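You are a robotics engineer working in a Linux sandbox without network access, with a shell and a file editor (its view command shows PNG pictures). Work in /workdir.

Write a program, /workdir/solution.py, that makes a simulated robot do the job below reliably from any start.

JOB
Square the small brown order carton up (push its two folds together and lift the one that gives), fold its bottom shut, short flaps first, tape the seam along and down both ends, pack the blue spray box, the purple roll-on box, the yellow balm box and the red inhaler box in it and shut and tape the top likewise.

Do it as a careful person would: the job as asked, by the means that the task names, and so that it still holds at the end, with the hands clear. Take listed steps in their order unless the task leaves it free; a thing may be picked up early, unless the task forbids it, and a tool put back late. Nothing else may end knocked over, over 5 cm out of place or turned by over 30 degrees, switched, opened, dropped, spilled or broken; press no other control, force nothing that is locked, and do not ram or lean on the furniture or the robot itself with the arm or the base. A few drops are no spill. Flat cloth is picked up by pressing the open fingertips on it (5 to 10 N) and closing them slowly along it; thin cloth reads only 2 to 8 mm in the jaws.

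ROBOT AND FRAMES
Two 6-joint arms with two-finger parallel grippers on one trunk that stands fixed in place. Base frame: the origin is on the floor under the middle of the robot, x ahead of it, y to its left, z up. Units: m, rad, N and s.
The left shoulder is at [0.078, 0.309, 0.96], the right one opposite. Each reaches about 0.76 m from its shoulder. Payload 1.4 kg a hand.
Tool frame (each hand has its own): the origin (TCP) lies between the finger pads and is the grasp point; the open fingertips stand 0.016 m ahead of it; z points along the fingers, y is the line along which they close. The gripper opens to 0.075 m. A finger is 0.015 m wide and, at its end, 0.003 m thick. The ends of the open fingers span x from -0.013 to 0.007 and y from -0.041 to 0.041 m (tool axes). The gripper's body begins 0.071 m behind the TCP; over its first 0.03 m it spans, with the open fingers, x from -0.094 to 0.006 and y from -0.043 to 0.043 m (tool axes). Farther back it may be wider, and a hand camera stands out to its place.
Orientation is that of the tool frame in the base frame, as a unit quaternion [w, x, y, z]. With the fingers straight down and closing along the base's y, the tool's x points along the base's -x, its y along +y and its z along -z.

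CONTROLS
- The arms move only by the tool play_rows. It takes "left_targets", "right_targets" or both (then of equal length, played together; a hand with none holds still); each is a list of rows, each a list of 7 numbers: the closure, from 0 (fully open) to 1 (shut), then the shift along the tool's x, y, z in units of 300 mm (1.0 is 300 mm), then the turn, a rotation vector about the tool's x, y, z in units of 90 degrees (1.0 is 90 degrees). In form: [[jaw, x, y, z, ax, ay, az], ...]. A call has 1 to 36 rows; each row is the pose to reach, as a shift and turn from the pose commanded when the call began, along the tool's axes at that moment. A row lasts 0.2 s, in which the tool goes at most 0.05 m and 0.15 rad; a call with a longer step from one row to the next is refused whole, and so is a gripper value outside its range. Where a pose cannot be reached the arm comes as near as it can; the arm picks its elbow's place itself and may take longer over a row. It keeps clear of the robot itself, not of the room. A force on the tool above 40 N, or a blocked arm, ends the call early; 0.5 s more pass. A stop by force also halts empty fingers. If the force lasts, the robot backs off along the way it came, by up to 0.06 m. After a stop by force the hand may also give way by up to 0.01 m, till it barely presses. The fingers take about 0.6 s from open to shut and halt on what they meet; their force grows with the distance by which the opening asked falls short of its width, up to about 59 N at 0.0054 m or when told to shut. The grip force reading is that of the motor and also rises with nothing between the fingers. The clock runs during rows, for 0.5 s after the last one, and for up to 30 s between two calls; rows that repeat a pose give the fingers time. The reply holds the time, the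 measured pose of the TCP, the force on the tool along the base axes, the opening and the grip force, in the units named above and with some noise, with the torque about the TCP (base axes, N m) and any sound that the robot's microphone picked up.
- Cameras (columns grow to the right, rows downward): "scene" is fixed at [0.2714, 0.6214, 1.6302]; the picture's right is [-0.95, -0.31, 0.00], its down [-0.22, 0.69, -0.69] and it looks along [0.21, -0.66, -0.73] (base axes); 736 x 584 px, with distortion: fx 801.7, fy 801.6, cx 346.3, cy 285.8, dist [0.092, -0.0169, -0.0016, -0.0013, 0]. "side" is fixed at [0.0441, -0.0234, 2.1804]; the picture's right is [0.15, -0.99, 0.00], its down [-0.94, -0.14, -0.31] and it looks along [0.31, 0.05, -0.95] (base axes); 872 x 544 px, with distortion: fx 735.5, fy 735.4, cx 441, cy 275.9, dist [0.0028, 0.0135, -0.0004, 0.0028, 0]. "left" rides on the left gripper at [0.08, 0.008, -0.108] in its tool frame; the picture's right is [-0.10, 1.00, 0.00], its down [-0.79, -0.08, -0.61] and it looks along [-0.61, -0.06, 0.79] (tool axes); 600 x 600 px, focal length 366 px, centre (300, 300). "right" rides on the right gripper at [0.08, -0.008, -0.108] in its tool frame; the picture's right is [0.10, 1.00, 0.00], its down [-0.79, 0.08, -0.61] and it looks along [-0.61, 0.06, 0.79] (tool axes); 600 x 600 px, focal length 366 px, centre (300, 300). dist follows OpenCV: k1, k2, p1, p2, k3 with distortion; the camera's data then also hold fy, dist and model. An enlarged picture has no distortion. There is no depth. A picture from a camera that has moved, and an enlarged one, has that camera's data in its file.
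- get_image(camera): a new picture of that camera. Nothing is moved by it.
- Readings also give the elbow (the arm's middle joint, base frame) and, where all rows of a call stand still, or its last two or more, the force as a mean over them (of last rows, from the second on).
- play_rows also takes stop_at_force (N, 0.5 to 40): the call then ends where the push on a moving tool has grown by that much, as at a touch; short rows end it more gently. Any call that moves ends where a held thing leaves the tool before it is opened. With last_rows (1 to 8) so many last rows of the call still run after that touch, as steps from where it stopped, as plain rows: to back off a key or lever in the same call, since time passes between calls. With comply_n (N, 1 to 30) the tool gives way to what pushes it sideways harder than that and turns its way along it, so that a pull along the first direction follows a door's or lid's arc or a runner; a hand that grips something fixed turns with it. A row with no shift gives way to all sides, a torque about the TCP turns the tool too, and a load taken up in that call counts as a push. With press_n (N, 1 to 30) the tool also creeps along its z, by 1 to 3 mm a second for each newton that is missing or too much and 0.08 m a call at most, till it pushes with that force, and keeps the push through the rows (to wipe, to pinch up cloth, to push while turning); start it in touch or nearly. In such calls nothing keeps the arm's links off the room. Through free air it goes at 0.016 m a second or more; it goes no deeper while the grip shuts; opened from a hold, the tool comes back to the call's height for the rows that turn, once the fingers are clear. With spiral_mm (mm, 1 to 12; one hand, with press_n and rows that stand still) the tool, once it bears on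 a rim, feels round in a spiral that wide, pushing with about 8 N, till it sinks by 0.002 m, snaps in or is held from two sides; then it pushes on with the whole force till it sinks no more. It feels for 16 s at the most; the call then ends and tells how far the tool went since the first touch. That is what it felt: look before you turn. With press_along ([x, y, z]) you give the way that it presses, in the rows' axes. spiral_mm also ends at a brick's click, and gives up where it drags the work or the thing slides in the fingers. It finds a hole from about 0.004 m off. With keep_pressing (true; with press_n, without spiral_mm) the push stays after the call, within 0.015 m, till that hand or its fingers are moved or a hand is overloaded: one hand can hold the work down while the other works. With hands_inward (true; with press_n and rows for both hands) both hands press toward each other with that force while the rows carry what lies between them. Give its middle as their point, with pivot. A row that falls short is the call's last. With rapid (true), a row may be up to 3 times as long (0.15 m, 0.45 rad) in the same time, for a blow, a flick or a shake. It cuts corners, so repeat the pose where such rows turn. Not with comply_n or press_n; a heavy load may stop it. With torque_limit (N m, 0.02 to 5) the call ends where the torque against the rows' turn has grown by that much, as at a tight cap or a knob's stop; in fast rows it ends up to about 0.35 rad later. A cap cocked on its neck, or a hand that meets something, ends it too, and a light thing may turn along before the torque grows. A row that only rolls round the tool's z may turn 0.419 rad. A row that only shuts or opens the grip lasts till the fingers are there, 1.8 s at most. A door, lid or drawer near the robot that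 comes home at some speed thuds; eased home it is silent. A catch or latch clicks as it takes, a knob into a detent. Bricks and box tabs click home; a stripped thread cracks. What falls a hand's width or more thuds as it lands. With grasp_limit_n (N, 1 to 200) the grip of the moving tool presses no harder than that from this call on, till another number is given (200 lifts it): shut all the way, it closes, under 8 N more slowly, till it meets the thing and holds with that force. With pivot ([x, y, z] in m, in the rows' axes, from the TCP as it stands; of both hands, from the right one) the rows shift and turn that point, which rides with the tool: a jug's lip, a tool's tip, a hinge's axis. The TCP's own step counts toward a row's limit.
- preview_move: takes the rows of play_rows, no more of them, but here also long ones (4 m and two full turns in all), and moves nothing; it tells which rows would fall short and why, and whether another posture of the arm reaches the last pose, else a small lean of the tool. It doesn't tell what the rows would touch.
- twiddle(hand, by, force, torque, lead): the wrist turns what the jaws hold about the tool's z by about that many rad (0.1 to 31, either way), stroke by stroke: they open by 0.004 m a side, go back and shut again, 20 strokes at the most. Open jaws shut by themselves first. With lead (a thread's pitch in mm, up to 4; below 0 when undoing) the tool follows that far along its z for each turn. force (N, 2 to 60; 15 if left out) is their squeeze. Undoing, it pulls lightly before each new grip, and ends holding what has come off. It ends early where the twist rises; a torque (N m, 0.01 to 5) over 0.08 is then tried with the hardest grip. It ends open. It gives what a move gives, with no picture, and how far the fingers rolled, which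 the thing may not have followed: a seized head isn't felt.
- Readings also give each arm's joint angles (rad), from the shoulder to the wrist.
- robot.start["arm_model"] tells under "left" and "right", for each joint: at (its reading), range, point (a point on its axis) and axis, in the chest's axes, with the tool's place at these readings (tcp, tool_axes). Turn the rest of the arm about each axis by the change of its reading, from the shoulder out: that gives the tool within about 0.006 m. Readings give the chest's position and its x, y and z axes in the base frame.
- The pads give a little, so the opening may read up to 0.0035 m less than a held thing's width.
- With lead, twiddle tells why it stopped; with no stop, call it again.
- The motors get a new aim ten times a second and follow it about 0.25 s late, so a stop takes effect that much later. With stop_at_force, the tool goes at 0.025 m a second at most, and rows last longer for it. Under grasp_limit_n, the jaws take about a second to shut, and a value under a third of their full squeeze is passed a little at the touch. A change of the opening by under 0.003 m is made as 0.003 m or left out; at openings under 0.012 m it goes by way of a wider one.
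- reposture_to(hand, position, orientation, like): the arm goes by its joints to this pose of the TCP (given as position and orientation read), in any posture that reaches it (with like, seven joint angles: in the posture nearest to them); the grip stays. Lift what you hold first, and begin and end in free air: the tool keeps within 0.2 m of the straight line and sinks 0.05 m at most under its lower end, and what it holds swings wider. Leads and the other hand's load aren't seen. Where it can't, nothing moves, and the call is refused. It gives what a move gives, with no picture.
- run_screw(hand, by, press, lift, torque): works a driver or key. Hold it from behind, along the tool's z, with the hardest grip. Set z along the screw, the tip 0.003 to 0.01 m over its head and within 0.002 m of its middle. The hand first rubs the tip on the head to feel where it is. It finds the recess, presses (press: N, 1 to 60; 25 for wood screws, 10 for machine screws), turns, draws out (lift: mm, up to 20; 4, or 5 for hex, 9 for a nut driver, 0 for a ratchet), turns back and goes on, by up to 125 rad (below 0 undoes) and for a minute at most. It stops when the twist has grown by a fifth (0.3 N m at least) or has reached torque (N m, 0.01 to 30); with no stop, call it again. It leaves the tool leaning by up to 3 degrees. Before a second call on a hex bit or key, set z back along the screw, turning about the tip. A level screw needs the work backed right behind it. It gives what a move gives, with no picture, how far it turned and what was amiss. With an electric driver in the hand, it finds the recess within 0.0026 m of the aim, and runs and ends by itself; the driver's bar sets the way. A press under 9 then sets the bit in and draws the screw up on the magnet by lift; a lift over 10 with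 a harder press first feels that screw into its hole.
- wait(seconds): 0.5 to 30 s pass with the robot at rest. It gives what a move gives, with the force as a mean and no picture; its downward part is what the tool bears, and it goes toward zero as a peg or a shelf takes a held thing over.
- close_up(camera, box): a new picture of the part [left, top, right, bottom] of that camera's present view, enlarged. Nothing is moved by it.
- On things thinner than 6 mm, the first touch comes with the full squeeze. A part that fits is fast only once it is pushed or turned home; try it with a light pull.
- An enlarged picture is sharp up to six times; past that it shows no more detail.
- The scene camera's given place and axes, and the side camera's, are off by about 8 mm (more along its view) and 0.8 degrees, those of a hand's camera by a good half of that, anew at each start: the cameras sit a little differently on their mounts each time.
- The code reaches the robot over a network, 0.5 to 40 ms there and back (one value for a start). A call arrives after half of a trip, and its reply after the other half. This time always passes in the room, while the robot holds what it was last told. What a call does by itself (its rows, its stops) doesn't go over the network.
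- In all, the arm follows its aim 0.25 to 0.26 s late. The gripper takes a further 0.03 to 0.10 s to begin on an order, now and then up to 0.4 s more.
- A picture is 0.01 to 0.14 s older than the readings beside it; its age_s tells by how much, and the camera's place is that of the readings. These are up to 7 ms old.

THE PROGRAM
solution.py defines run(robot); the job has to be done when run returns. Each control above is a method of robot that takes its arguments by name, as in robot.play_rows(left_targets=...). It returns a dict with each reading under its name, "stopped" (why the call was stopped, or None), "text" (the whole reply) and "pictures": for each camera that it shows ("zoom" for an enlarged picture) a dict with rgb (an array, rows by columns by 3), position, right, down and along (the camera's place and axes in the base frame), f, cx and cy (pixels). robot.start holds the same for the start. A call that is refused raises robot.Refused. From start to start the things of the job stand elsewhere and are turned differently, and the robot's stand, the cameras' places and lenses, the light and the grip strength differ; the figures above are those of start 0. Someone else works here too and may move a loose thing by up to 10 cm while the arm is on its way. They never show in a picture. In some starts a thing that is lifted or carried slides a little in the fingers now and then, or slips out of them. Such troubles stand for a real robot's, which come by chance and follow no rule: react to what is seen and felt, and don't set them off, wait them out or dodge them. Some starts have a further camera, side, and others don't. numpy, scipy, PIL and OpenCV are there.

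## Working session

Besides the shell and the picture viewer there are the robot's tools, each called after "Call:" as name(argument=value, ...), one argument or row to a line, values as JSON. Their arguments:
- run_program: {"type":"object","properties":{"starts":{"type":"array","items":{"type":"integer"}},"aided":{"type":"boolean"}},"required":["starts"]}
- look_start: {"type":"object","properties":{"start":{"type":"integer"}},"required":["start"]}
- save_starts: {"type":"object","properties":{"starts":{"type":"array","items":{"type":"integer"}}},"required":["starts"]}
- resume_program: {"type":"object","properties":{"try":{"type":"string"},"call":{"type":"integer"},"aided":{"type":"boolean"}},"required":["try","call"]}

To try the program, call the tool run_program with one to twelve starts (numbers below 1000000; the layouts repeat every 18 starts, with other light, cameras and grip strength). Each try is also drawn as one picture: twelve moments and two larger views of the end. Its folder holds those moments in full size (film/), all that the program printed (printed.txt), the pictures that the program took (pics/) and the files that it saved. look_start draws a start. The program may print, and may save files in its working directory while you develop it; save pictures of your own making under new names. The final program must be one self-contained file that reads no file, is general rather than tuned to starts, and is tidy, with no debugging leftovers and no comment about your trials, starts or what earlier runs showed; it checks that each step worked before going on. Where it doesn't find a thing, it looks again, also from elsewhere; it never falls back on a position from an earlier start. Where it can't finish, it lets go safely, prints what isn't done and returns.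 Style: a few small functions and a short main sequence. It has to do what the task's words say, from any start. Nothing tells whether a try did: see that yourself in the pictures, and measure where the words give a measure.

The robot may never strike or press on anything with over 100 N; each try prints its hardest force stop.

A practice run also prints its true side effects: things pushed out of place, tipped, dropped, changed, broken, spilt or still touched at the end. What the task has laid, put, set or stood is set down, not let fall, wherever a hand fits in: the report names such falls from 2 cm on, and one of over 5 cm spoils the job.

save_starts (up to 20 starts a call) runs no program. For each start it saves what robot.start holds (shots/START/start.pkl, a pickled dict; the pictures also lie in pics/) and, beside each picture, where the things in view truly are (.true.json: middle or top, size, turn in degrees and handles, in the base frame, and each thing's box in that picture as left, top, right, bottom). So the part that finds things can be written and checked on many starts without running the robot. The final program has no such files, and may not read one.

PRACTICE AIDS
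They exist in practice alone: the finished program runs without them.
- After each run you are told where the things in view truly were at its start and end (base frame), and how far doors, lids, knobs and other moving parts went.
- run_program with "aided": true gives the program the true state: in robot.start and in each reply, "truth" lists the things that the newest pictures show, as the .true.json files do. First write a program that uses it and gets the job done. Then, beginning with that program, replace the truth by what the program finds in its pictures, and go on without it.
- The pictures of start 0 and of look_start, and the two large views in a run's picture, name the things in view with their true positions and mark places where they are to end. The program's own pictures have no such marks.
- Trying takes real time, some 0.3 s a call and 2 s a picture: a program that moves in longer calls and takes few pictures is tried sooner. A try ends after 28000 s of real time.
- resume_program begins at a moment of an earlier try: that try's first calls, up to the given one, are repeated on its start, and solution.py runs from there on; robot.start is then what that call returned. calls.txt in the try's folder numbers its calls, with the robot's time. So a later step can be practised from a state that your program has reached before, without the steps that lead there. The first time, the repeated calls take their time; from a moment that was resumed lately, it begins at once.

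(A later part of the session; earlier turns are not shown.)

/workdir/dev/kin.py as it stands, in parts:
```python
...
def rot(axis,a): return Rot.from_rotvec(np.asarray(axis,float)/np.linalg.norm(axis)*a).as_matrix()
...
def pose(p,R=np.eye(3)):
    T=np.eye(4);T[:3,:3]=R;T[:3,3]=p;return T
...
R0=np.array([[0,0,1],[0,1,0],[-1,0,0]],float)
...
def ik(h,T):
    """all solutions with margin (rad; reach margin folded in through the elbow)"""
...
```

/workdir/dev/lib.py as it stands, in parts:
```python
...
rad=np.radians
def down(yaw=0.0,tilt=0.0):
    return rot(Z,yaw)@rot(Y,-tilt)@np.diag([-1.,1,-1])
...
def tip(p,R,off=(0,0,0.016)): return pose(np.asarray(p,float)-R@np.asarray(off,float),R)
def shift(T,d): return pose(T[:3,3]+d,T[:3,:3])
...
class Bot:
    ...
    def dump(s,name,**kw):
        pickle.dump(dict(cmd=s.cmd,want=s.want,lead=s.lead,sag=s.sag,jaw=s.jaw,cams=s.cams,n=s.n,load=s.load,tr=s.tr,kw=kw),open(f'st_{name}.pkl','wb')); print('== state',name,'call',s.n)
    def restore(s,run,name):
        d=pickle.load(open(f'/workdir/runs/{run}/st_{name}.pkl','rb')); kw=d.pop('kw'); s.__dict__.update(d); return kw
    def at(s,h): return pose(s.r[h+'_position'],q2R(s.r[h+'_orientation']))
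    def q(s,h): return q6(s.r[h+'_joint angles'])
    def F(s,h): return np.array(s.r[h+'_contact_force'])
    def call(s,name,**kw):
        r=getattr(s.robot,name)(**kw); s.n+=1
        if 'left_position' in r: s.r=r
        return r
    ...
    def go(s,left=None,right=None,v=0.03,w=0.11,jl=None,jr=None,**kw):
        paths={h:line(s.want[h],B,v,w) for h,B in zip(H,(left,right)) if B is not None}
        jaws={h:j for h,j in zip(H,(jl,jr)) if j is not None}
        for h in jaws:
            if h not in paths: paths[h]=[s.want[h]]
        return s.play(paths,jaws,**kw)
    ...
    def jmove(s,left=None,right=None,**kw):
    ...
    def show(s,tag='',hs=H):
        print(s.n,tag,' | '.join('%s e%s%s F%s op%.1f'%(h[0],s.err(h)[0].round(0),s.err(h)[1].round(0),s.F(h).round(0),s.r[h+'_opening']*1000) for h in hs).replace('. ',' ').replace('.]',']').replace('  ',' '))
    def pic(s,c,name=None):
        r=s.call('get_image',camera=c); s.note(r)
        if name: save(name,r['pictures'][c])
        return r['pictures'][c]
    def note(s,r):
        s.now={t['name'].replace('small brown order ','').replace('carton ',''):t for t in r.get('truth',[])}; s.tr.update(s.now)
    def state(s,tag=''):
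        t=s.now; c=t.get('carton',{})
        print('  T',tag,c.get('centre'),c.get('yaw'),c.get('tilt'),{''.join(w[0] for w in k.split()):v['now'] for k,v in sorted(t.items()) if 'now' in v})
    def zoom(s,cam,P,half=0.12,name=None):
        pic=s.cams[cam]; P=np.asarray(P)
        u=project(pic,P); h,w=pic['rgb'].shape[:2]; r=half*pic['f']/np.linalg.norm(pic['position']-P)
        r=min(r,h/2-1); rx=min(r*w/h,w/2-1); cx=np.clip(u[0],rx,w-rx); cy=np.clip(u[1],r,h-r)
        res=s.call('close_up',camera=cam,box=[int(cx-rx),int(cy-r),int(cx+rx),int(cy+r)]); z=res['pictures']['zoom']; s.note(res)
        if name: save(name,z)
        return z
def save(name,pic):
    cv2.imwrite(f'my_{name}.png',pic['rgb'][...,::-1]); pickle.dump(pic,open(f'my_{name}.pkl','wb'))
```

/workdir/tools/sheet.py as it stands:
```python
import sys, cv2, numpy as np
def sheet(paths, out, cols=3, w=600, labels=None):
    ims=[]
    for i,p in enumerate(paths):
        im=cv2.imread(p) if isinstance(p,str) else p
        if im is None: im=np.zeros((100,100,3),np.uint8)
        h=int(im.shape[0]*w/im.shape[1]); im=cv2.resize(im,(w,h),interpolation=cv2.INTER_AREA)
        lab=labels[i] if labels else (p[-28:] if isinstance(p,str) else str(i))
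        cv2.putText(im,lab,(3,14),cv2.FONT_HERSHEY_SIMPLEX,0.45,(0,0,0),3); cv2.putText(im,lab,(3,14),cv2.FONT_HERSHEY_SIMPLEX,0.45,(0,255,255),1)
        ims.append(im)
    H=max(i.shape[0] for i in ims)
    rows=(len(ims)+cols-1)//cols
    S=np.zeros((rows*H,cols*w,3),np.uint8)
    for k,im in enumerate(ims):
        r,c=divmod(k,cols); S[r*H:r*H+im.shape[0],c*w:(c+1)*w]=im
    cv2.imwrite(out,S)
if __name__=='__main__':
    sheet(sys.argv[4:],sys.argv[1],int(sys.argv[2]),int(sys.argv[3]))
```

View /workdir/v/a.png

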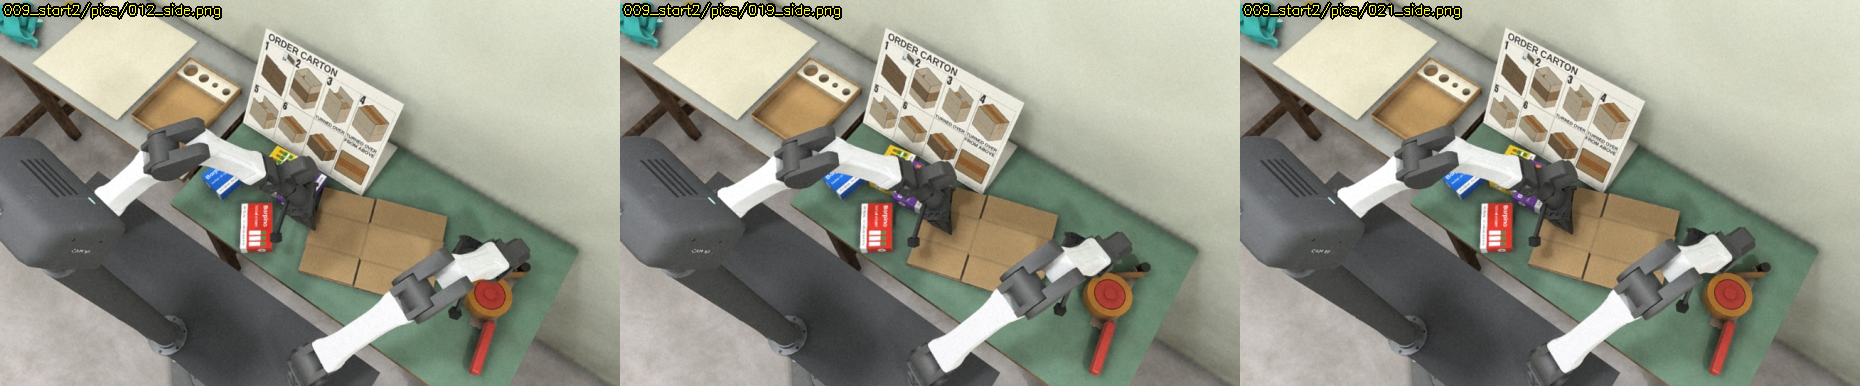

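```bash
cd /workdir; cat >> dev/lib.py <<'EOF'
def wrench(b,h):
    """external joint torques beyond the friction band"""
    e=b.q(h)-ik(h,b.cmd[h])[0]+BIAS
    return KP*e
def touch(b,hs,dirn=-Z,far=0.04,step=0.004,lim=0.007):
    """step along dirn until each hand lags by lim; returns measured poses"""
    done={}; base={h:float((b.want[h][:3,3]-b.at(h)[:3,3])@dirn) for h in hs}
    for k in range(int(far/step)):
        mv={h:shift(b.want[h],dirn*step) for h in hs if h not in done}
        if not mv: break
        b.go(**mv)
        for h in mv:
            lag=float((b.want[h][:3,3]-b.at(h)[:3,3])@dirn)
            if lag>lim+max(0,base[h]): done[h]=b.at(h)
    for h in hs: print('   touch',h,(done[h]@[0,0,0.016,1])[:3] if h in done else None,b.F(h))
    return done
EOF
cat > solution.py <<'EOF'
import sys; sys.path.insert(0,'/workdir/dev')
from lib import *
def run(robot):
    b=Bot(robot); b.note(robot.start)
    r=b.tr['red inhaler box']; G=pose(np.array(r['centre'])+0.015*Z-0.02*X,down(rad(r['yaw'])))
    b.jmove(left=shift(G,0.1*Z),right=pose([0.3,-0.35,0.95],down())); b.go(left=G,v=0.02); b.show('pre'); b.go(jl=1,grasp_limit_n=25); b.show('grip')
    b.go(left=shift(G,0.08*Z),v=0.015); b.show('lift'); print(wrench(b,'left'))
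    P=pose([0.43,0.285,0.775+0.056],down(rad(50)))
    b.go(left=[shift(P,0.06*Z),P],v=0.02); b.go(jl=0); b.go(left=shift(P,0.08*Z)); b.go(jl=1,jr=1,grasp_limit_n=200)
    c=b.tr['carton']; a=rad(c['yaw']); u=np.array([np.cos(a),np.sin(a),0]); w=np.cross(Z,u); A=np.array(c['centre'])-0.1*u; A[2]=0.74
    RL=rot(w,rad(-30))@down(a+np.pi/2,rad(15)); RR=rot(w,rad(30))@down(a+np.pi/2)
    L0=tip(A-0.015*u,RL); R0=tip(A+0.365*u,RR)
    b.jmove(left=shift(L0,0.15*Z),right=shift(R0,0.12*Z))
    b.go(left=shift(L0,0.02*Z),right=shift(R0,0.02*Z),v=0.02)
    d=touch(b,H)
    L0=shift(L0,Z*(b.at('left')[2,3]-L0[2,3])); R0=shift(R0,Z*(b.at('right')[2,3]-R0[2,3]))
    b.dump('touched',L0=L0,R0=R0,A=A,u=u,w=w)
    for hl,hr in [(-0.002,0.005),(-0.002,0.008),(0.0,0.003)]:
        b.go(left=shift(L0,0.015*Z),right=shift(R0,0.015*Z),v=0.01)
        b.go(left=shift(L0,hl*Z),right=shift(R0,hr*Z),v=0.003); b.show(('set',hl,hr))
        for d in (0.02,0.04,0.06):
            b.go(left=shift(L0,hl*Z+d*u),right=shift(R0,hr*Z-d*u),v=0.005); b.show(d)
        b.pic('side'); b.state()
        b.go(right=shift(b.want['right'],0.03*Z),v=0.005); b.show('lift'); b.pic('side'); b.state()
        if b.now.get('left wall',{}).get('now',0)>6: break
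        b.go(right=shift(b.want['right'],-0.03*Z),v=0.005)
        b.go(left=shift(L0,hl*Z),right=shift(R0,hr*Z),v=0.01)
    b.dump('x')
EOF
```

```text
(no output)
```

Call:
run_program(
  starts=[3],
  aided=true,
)

```text
start 3: the program ran to its end; ended at 63 s after 48 calls; force stops 0; side effects: none; picture: runs/010_start3/film.png
truly, at the start (base frame, m): small brown order carton middle [0.395, -0.147, 0.742], turned -108.0 degrees; blue spray box middle [0.285, 0.301, 0.757], turned 43.0 degrees; small brown order carton inside top [0.35, -0.133, 0.818], turned -108.0 degrees; purple roll-on box middle [0.448, 0.285, 0.757], turned -118.0 degrees; yellow balm box middle [0.401, 0.141, 0.757], turned 2.0 degrees; red inhaler box middle [0.385, 0.06, 0.781], turned 4.0 degrees; small brown order carton left bottom flap middle [0.319, -0.097, 0.748], turned to 0.0 degrees (shut 90.0, open 0.0); small brown order carton front bottom flap middle [0.308, -0.12, 0.742], turned to 0.0 degrees (shut 90.0, open 0.0); small brown order carton left wall middle [0.403, -0.124, 0.748], turned to 2.0 degrees (shut 90.0, open 0.0); small brown order carton back bottom flap middle [0.262, -0.262, 0.751], turned to 0.0 degrees (shut 90.0, open 0.0); small brown order carton right bottom flap middle [0.258, -0.287, 0.744], turned to -0.0 degrees (shut 90.0, open 0.0); small brown order carton back wall middle [0.349, -0.29, 0.751], turned to 178.0 degrees (shut 90.0, open 0.0); small brown order carton left top flap middle [0.486, -0.15, 0.748], turned to 0.0 degrees (shut 90.0, open 0.0); small brown order carton front top flap middle [0.482, -0.175, 0.742], turned to 0.0 degrees (shut 90.0, open 0.0); small brown order carton right wall middle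 [0.342, -0.314, 0.744], turned to 2.0 degrees (shut 90.0, open 0.0); carton leaflet middle [0.638, 0.12, 0.873], turned -90.0 degrees
truly, at the end (base frame, m): small brown order carton middle [0.416, -0.148, 0.742], turned -105.0 degrees; blue spray box middle [0.285, 0.301, 0.757], turned 43.0 degrees; small brown order carton inside top [0.37, -0.136, 0.818], turned -105.0 degrees; purple roll-on box middle [0.448, 0.285, 0.757], turned -118.0 degrees; yellow balm box middle [0.401, 0.141, 0.757], turned 2.0 degrees; red inhaler box middle [0.442, 0.303, 0.816], turned 50.0 degrees; small brown order carton left wall middle [0.422, -0.124, 0.748], turned to 2.0 degrees (shut 90.0, open 0.0); small brown order carton right wall middle [0.371, -0.318, 0.744], turned to 2.0 degrees (shut 90.0, open 0.0); small brown order carton right bottom flap middle [0.287, -0.295, 0.745], turned to 0.4 degrees (shut 90.0, open 0.0); small brown order carton left bottom flap middle [0.338, -0.102, 0.748], turned to -0.0 degrees (shut 90.0, open 0.0); small brown order carton back wall middle [0.378, -0.293, 0.751], turned to 178.0 degrees (shut 90.0, open 0.0); small brown order carton left top flap middle [0.507, -0.146, 0.749], turned to -0.4 degrees (shut 90.0, open 0.0); small brown order carton back bottom flap middle [0.289, -0.27, 0.751], turned to 0.0 degrees (shut 90.0, open 0.0); small brown order carton front bottom flap middle [0.327, -0.125, 0.742], turned to 0.4 degrees (shut 90.0, open 0.0); small brown order carton right top flap middle [0.456, -0.34, 0.744], turned to -0.0 degrees (shut 90.0, open 0.0); small brown order carton front top flap middle [0.504, -0.172, 0.742], turned to 0.0 degrees (shut 90.0, open 0.0)
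truly, parts that move: small brown order carton left bottom flap turns from 90 (shut) to 0 (open) degrees: 0 at the start, 0 to 0 on the way, -0 at the end; small brown order carton front bottom flap turns from 90 (shut) to 0 (open) degrees: 0 at the start, 0 to 0.5 on the way, 0.4 at the end; small brown order carton left wall turns from 90 (shut) to 0 (open) degrees: 2 at the start, 2 to 2 on the way, 2 at the end; small brown order carton back bottom flap turns from 90 (shut) to 0 (open) degrees: 0 at the start, 0 to 0 on the way, 0 at the end; small brown order carton right bottom flap turns from 90 (shut) to 0 (open) degrees: -0 at the start, -0 to 0.4 on the way, 0.4 at the end; small brown order carton back wall turns from 90 (shut) to 0 (open) degrees: 178 at the start, 178 to 178 on the way, 178 at the end; small brown order carton left top flap turns from 90 (shut) to 0 (open) degrees: 0 at the start, -0.4 to 0.4 on the way, -0.4 at the end; small brown order carton front top flap turns from 90 (shut) to 0 (open) degrees: 0 at the start, 0 to 0 on the way, 0 at the end
2.6  2.1  5.5]
   touch right [ 0.3129 -0.4005  0.7383] [-1.3 -0.8 10.7]
== state touched call 18
20 ('set', -0.002, 0.005) l e[-2 -4 4][-0 -0 -1] F[-0 -0 3] op0.0 | r e[-1 -1 1][ 0 -0 -0] F[-1 0 2] op0.0
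21 0.02 l e[5 9 3][ 1 -0 1] F[-8 8 3] op0.0 | r e[-4 -7 -1][-1 0 0] F[ 1 -8 -2] op0.0
22 0.04 l e[12 26 3][ 3 -0 2] F[-8 14 8] op0.0 | r e[ -8 -24 -2][-5 1 0] F[ -1 -13  1] op0.0
23 0.06 l e[17 43 3][6 0 3] F[-6 17 10] op0.0 | r e[-13 -41 -2][-9 2 -0] F[ -3 -17  5] op0.0
  T  [0.398, -0.144, 0.743] -108.0 1 {'bbf': 0.0, 'btf': 0.0, 'bw': 178.0, 'fbf': 0.0, 'lbf': 0.0, 'ltf': 0.4, 'lw': 2.0, 'rbf': -0.0, 'rtf': -0.0, 'rw': 2.0}
25 lift l e[17 43 3][7 0 3] F[-6 18 11] op0.0 | r e[ -0 -43 -10][-10  0 -0] F[ -4 -11 -3] op0.0
  T  [0.403, -0.144, 0.749] -106.0 3 {'bbf': 0.0, 'btf': 0.0, 'bw': 178.0, 'fbf': 0.2, 'lbf': 0.0, 'ltf': 0.4, 'lw': 2.0, 'rbf': -0.0, 'rtf': -0.0, 'rw': 2.0}
30 ('set', -0.002, 0.008) l e[ 0 -1 4][-0 -0 -0] F[ 0 -0 3] op0.0 | r e[ 2 -7 -0][-2 -0 0] F[-1 1 3] op0.0
31 0.02 l e[5 9 3][ 1 -0 1] F[-6 9 4] op0.0 | r e[-0 -8 -3][-2 -1 0] F[ 2 -8 -2] op0.0
32 0.04 l e[11 26 3][ 3 -0 2] F[-8 14 8] op0.0 | r e[ -4 -25 -3][-5 0 0] F[ -2 -12  0] op0.0
33 0.06 l e[17 44 3][6 0 3] F[-6 18 10] op0.0 | r e[ -9 -42 -3][-9 2 -0] F[ -4 -16  3] op0.0
  T  [0.405, -0.145, 0.742] -106.0 0 {'bbf': 0.0, 'bw': 178.0, 'fbf': 0.5, 'ftf': 0.0, 'lbf': -0.0, 'ltf': 0.3, 'lw': 2.0, 'rbf': 0.4, 'rtf': -0.0, 'rw': 2.0}
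35 lift l e[17 44 3][ 7 -0 4] F[-7 18 10] op0.0 | r e[ -1 -42 -10][-10  0  0] F[ -3 -12 -3] op0.0
  T  [0.408, -0.145, 0.748] -104.0 4 {'bbf': 0.0, 'bw': 178.0, 'fbf': 0.5, 'ftf': 0.0, 'lbf': -0.0, 'ltf': -0.1, 'lw': 2.0, 'rbf': 0.4, 'rtf': -0.0, 'rw': 2.0}
40 ('set', 0.0, 0.003) l e[-2 -2 6][-1 0 -0] F[ 0 -1 4] op0.0 | r e[ 1 -7 0][-2 0 0] F[-1 2 3] op0.0
41 0.02 l e[6 8 3][ 0 -1 1] F[-6 7 3] op0.0 | r e[-3 -7 -0][-1 -0 0] F[ 0 -9 -2] op0.0
42 0.04 l e[20 25 3][ 3 -2 3] F[-7 13 6] op0.0 | r e[ -6 -22 -0][-5 1 -0] F[ -2 -12  2] op0.0
43 0.06 l e[25 42 3][ 6 -2 4] F[-5 17 8] op0.0 | r e[-11 -39 -0][-8 2 -0] F[ -4 -17  6] op0.0
  T  [0.414, -0.146, 0.742] -108.0 0 {'bbf': 0.0, 'bw': 178.0, 'fbf': 0.5, 'ftf': 0.0, 'lbf': -0.0, 'ltf': -0.4, 'lw': 2.0, 'rbf': 0.4, 'rtf': -0.0, 'rw': 2.0}
45 lift l e[26 43 3][ 6 -2 4] F[-4 17 8] op0.0 | r e[ -1 -40 -10][-10  0  0] F[ -3 -11 -4] op0.0
  T  [0.418, -0.146, 0.747] -106.0 3 {'bbf': 0.0, 'bw': 178.0, 'fbf': 0.4, 'ftf': 0.0, 'lbf': -0.0, 'ltf': -0.4, 'lw': 2.0, 'rbf': 0.4, 'rtf': -0.0, 'rw': 2.0}
== state x call 48
```

```bash
cd /workdir; grep -n "touch\|lift\|grip" runs/010_start3/printed.txt | head -5; sed -n 4p runs/010_start3/printed.txt; cat > solution.py <<'EOF'
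import sys; sys.path.insert(0,'/workdir/dev')
from lib import *
def tipshot(b,h,name):
    z=b.call('close_up',camera=h,box=[240,190,360,310]); b.note(z); save(name,z['pictures']['zoom'])
def run(robot):
    b=Bot(robot); k=b.restore('010_start3','touched'); L0,R0,A,u,w=[k[n] for n in 'L0 R0 A u w'.split()]
    for i,(hl,hr) in enumerate([(0.000,0.006)]):
        b.go(left=shift(L0,0.015*Z),right=shift(R0,0.015*Z),v=0.01)
        b.go(left=shift(L0,hl*Z),right=shift(R0,hr*Z),v=0.003); b.show(('set',hl,hr))
        for d in (0.02,0.04,0.06,0.08,0.10,0.12):
            b.go(left=shift(L0,hl*Z+d*u),right=shift(R0,hr*Z-d*u),v=0.005); b.show(d)
            if d==0.02: tipshot(b,'left','l0'); tipshot(b,'right','r0'); b.zoom('side',A+0.35*u,0.03,'s0')
            if d>0.07: b.pic('side'); b.state()
        tipshot(b,'left','l1'); tipshot(b,'right','r1'); b.zoom('side',A+0.35*u,0.03,'s1')
        b.go(right=shift(b.want['right'],0.03*Z),v=0.005); b.show('lift'); b.pic('side'); b.state()
    b.dump('x')
EOF
```

```text
2:3 grip l e[-1 1 -1][ 0 -0 0] F[ 2 -0 4] op34.0 | r e[-0 -0 -0][ 0 -0 -0] F[ 6 -1 1] op75.1
3:4 lift l e[ 1 -1 -5][0 0 0] F[ 0 2 -5] op34.0 | r e[-0 -0 -0][ 0 -0 -0] F[5 0 2] op75.1
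5:   touch left [ 0.4291 -0.04    0.7414] [-2.6  2.1  5.5]
6:   touch right [ 0.3129 -0.4005  0.7383] [-1.3 -0.8 10.7]
7:== state touched call 18
[-0.4445  2.722   1.459  -0.2285 -0.098  -0.0937]
```

Call:
resume_program(
  try="010_start3",
  call=18,
  aided=true,
)

```text
start 3: the program ran to its end; ended at 40 s after 19 calls; force stops 0; side effects: order carton is still touched; order carton right is still touched; order carton back is still touched; order carton left is still touched; picture: runs/011_start3/film.png
truly, at the start (base frame, m): small brown order carton middle [0.395, -0.147, 0.742], turned -108.0 degrees; blue spray box middle [0.285, 0.301, 0.757], turned 43.0 degrees; small brown order carton inside top [0.35, -0.133, 0.818], turned -108.0 degrees; purple roll-on box middle [0.448, 0.285, 0.757], turned -118.0 degrees; yellow balm box middle [0.401, 0.141, 0.757], turned 2.0 degrees; red inhaler box middle [0.385, 0.06, 0.781], turned 4.0 degrees; small brown order carton left bottom flap middle [0.319, -0.097, 0.748], turned to 0.0 degrees (shut 90.0, open 0.0); small brown order carton front bottom flap middle [0.308, -0.12, 0.742], turned to 0.0 degrees (shut 90.0, open 0.0); small brown order carton left wall middle [0.403, -0.124, 0.748], turned to 2.0 degrees (shut 90.0, open 0.0); small brown order carton back bottom flap middle [0.262, -0.262, 0.751], turned to 0.0 degrees (shut 90.0, open 0.0); small brown order carton right bottom flap middle [0.258, -0.287, 0.744], turned to -0.0 degrees (shut 90.0, open 0.0); small brown order carton back wall middle [0.349, -0.29, 0.751], turned to 178.0 degrees (shut 90.0, open 0.0); small brown order carton left top flap middle [0.486, -0.15, 0.748], turned to 0.0 degrees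 (shut 90.0, open 0.0); small brown order carton front top flap middle [0.482, -0.175, 0.742], turned to 0.0 degrees (shut 90.0, open 0.0); small brown order carton right wall middle [0.342, -0.314, 0.744], turned to 2.0 degrees (shut 90.0, open 0.0); carton leaflet middle [0.638, 0.12, 0.873], turned -90.0 degrees
truly, at the end (base frame, m): small brown order carton middle [0.414, -0.143, 0.742], turned -108.0 degrees; blue spray box middle [0.285, 0.301, 0.757], turned 43.0 degrees; small brown order carton inside top [0.37, -0.129, 0.818], turned -108.0 degrees; purple roll-on box middle [0.448, 0.285, 0.757], turned -118.0 degrees; yellow balm box middle [0.401, 0.141, 0.757], turned 2.0 degrees; red inhaler box middle [0.442, 0.303, 0.816], turned 50.0 degrees; small brown order carton left wall middle [0.422, -0.119, 0.754], turned to 6.0 degrees (shut 90.0, open 0.0); small brown order carton right wall middle [0.36, -0.31, 0.75], turned to 6.0 degrees (shut 90.0, open 0.0); small brown order carton back wall middle [0.368, -0.285, 0.761], turned to 174.0 degrees (shut 90.0, open 0.0); small brown order carton left bottom flap middle [0.339, -0.092, 0.753], turned to 0.0 degrees (shut 90.0, open 0.0); small brown order carton right bottom flap middle [0.277, -0.282, 0.75], turned to -0.0 degrees (shut 90.0, open 0.0); small brown order carton right top flap middle [0.444, -0.336, 0.75], turned to 0.0 degrees (shut 90.0, open 0.0); small brown order carton left top flap middle [0.506, -0.146, 0.754], turned to -0.4 degrees (shut 90.0, open 0.0); small brown order carton back bottom flap middle [0.281, -0.257, 0.761], turned to 0.0 degrees (shut 90.0, open 0.0); small brown order carton front bottom flap middle [0.328, -0.115, 0.742], turned to 0.1 degrees (shut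 90.0, open 0.0); small brown order carton back top flap middle [0.455, -0.313, 0.762], turned to 0.0 degrees (shut 90.0, open 0.0)
truly, parts that move: small brown order carton left bottom flap turns from 90 (shut) to 0 (open) degrees: 0 at the start, 0 to 0 on the way, 0 at the end; small brown order carton front bottom flap turns from 90 (shut) to 0 (open) degrees: 0 at the start, 0 to 0.1 on the way, 0.1 at the end; small brown order carton left wall turns from 90 (shut) to 0 (open) degrees: 2 at the start, 2 to 6.1 on the way, 6 at the end; small brown order carton back bottom flap turns from 90 (shut) to 0 (open) degrees: 0 at the start, 0 to 0 on the way, 0 at the end; small brown order carton right bottom flap turns from 90 (shut) to 0 (open) degrees: -0 at the start, -0 to -0 on the way, -0 at the end; small brown order carton back wall turns from 90 (shut) to 0 (open) degrees: 178 at the start, 173.9 to 178 on the way, 174 at the end; small brown order carton left top flap turns from 90 (shut) to 0 (open) degrees: 0 at the start, -0.4 to 0 on the way, -0.4 at the end; small brown order carton front top flap turns from 90 (shut) to 0 (open) degrees: 0 at the start, 0 to 0 on the way, 0 at the end
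20 ('set', 0.0, 0.006) l e[-0 -4 5][-0 -1 -1] F[ 1 -0 3] op0.0 | r e[-1 -1 0][ 0 -0 -0] F[-1 1 3] op0.0
21 0.02 l e[9 8 3][ 1 -1 1] F[-7 9 3] op0.0 | r e[-2 -7 -2][-1 -0 0] F[ 1 -7 -3] op0.0
25 0.04 l e[19 24 3][ 3 -2 2] F[-7 12 6] op0.0 | r e[ -6 -23 -2][-5 1 -0] F[ -1 -13  1] op0.0
26 0.06 l e[24 42 3][ 6 -1 4] F[-7 18 9] op0.0 | r e[-11 -40 -2][-9 2 -0] F[ -4 -17  5] op0.0
27 0.08 l e[31 59 3][ 9 -2 5] F[-7 22 11] op0.0 | r e[-16 -56 -1][-12  3 -0] F[ -7 -21  7] op0.0
  T  [0.406, -0.144, 0.742] -109.0 0 {'bbf': 0.0, 'btf': 0.0, 'bw': 178.0, 'fbf': 0.1, 'lbf': 0.0, 'ltf': 0.0, 'lw': 2.0, 'rbf': -0.0, 'rtf': -0.0, 'rw': 2.0}
29 0.1 l e[39 76 3][12 -2 6] F[-5 25 14] op0.0 | r e[-22 -71 -1][-16  5 -1] F[ -8 -25 10] op0.0
  T  [0.407, -0.144, 0.742] -110.0 0 {'bbf': 0.0, 'btf': 0.0, 'bw': 178.0, 'fbf': 0.1, 'lbf': 0.0, 'ltf': 0.0, 'lw': 2.0, 'rbf': -0.0, 'rtf': -0.0, 'rw': 2.0}
31 0.12 l e[46 93 4][15 -3 7] F[-4 28 14] op0.0 | r e[-27 -87 -1][-20  6 -2] F[-10 -29 15] op0.0
  T  [0.408, -0.144, 0.742] -110.0 0 {'bbf': 0.0, 'btf': 0.0, 'bw': 178.0, 'fbf': 0.1, 'lbf': 0.0, 'ltf': 0.0, 'lw': 2.0, 'rbf': -0.0, 'rtf': 0.0, 'rw': 2.0}
36 lift l e[48 95 2][16 -4 8] F[-4 27 16] op0.0 | r e[-12 -88 -19][-22  4 -2] F[ -7 -23 -2] op0.0
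  T  [0.414, -0.143, 0.742] -108.0 0 {'bbf': 0.0, 'btf': 0.0, 'bw': 173.9, 'fbf': 0.1, 'lbf': 0.0, 'ltf': -0.4, 'lw': 6.1, 'rbf': -0.0, 'rtf': 0.0, 'rw': 6.1}
== state x call 37
```

```bash
cd /workdir; python3 tools/sheet.py v/a.png 3 500 runs/011_start3/my_{l0,r0,s0,l1,r1,s1}.png
```

```text
(no output)
```

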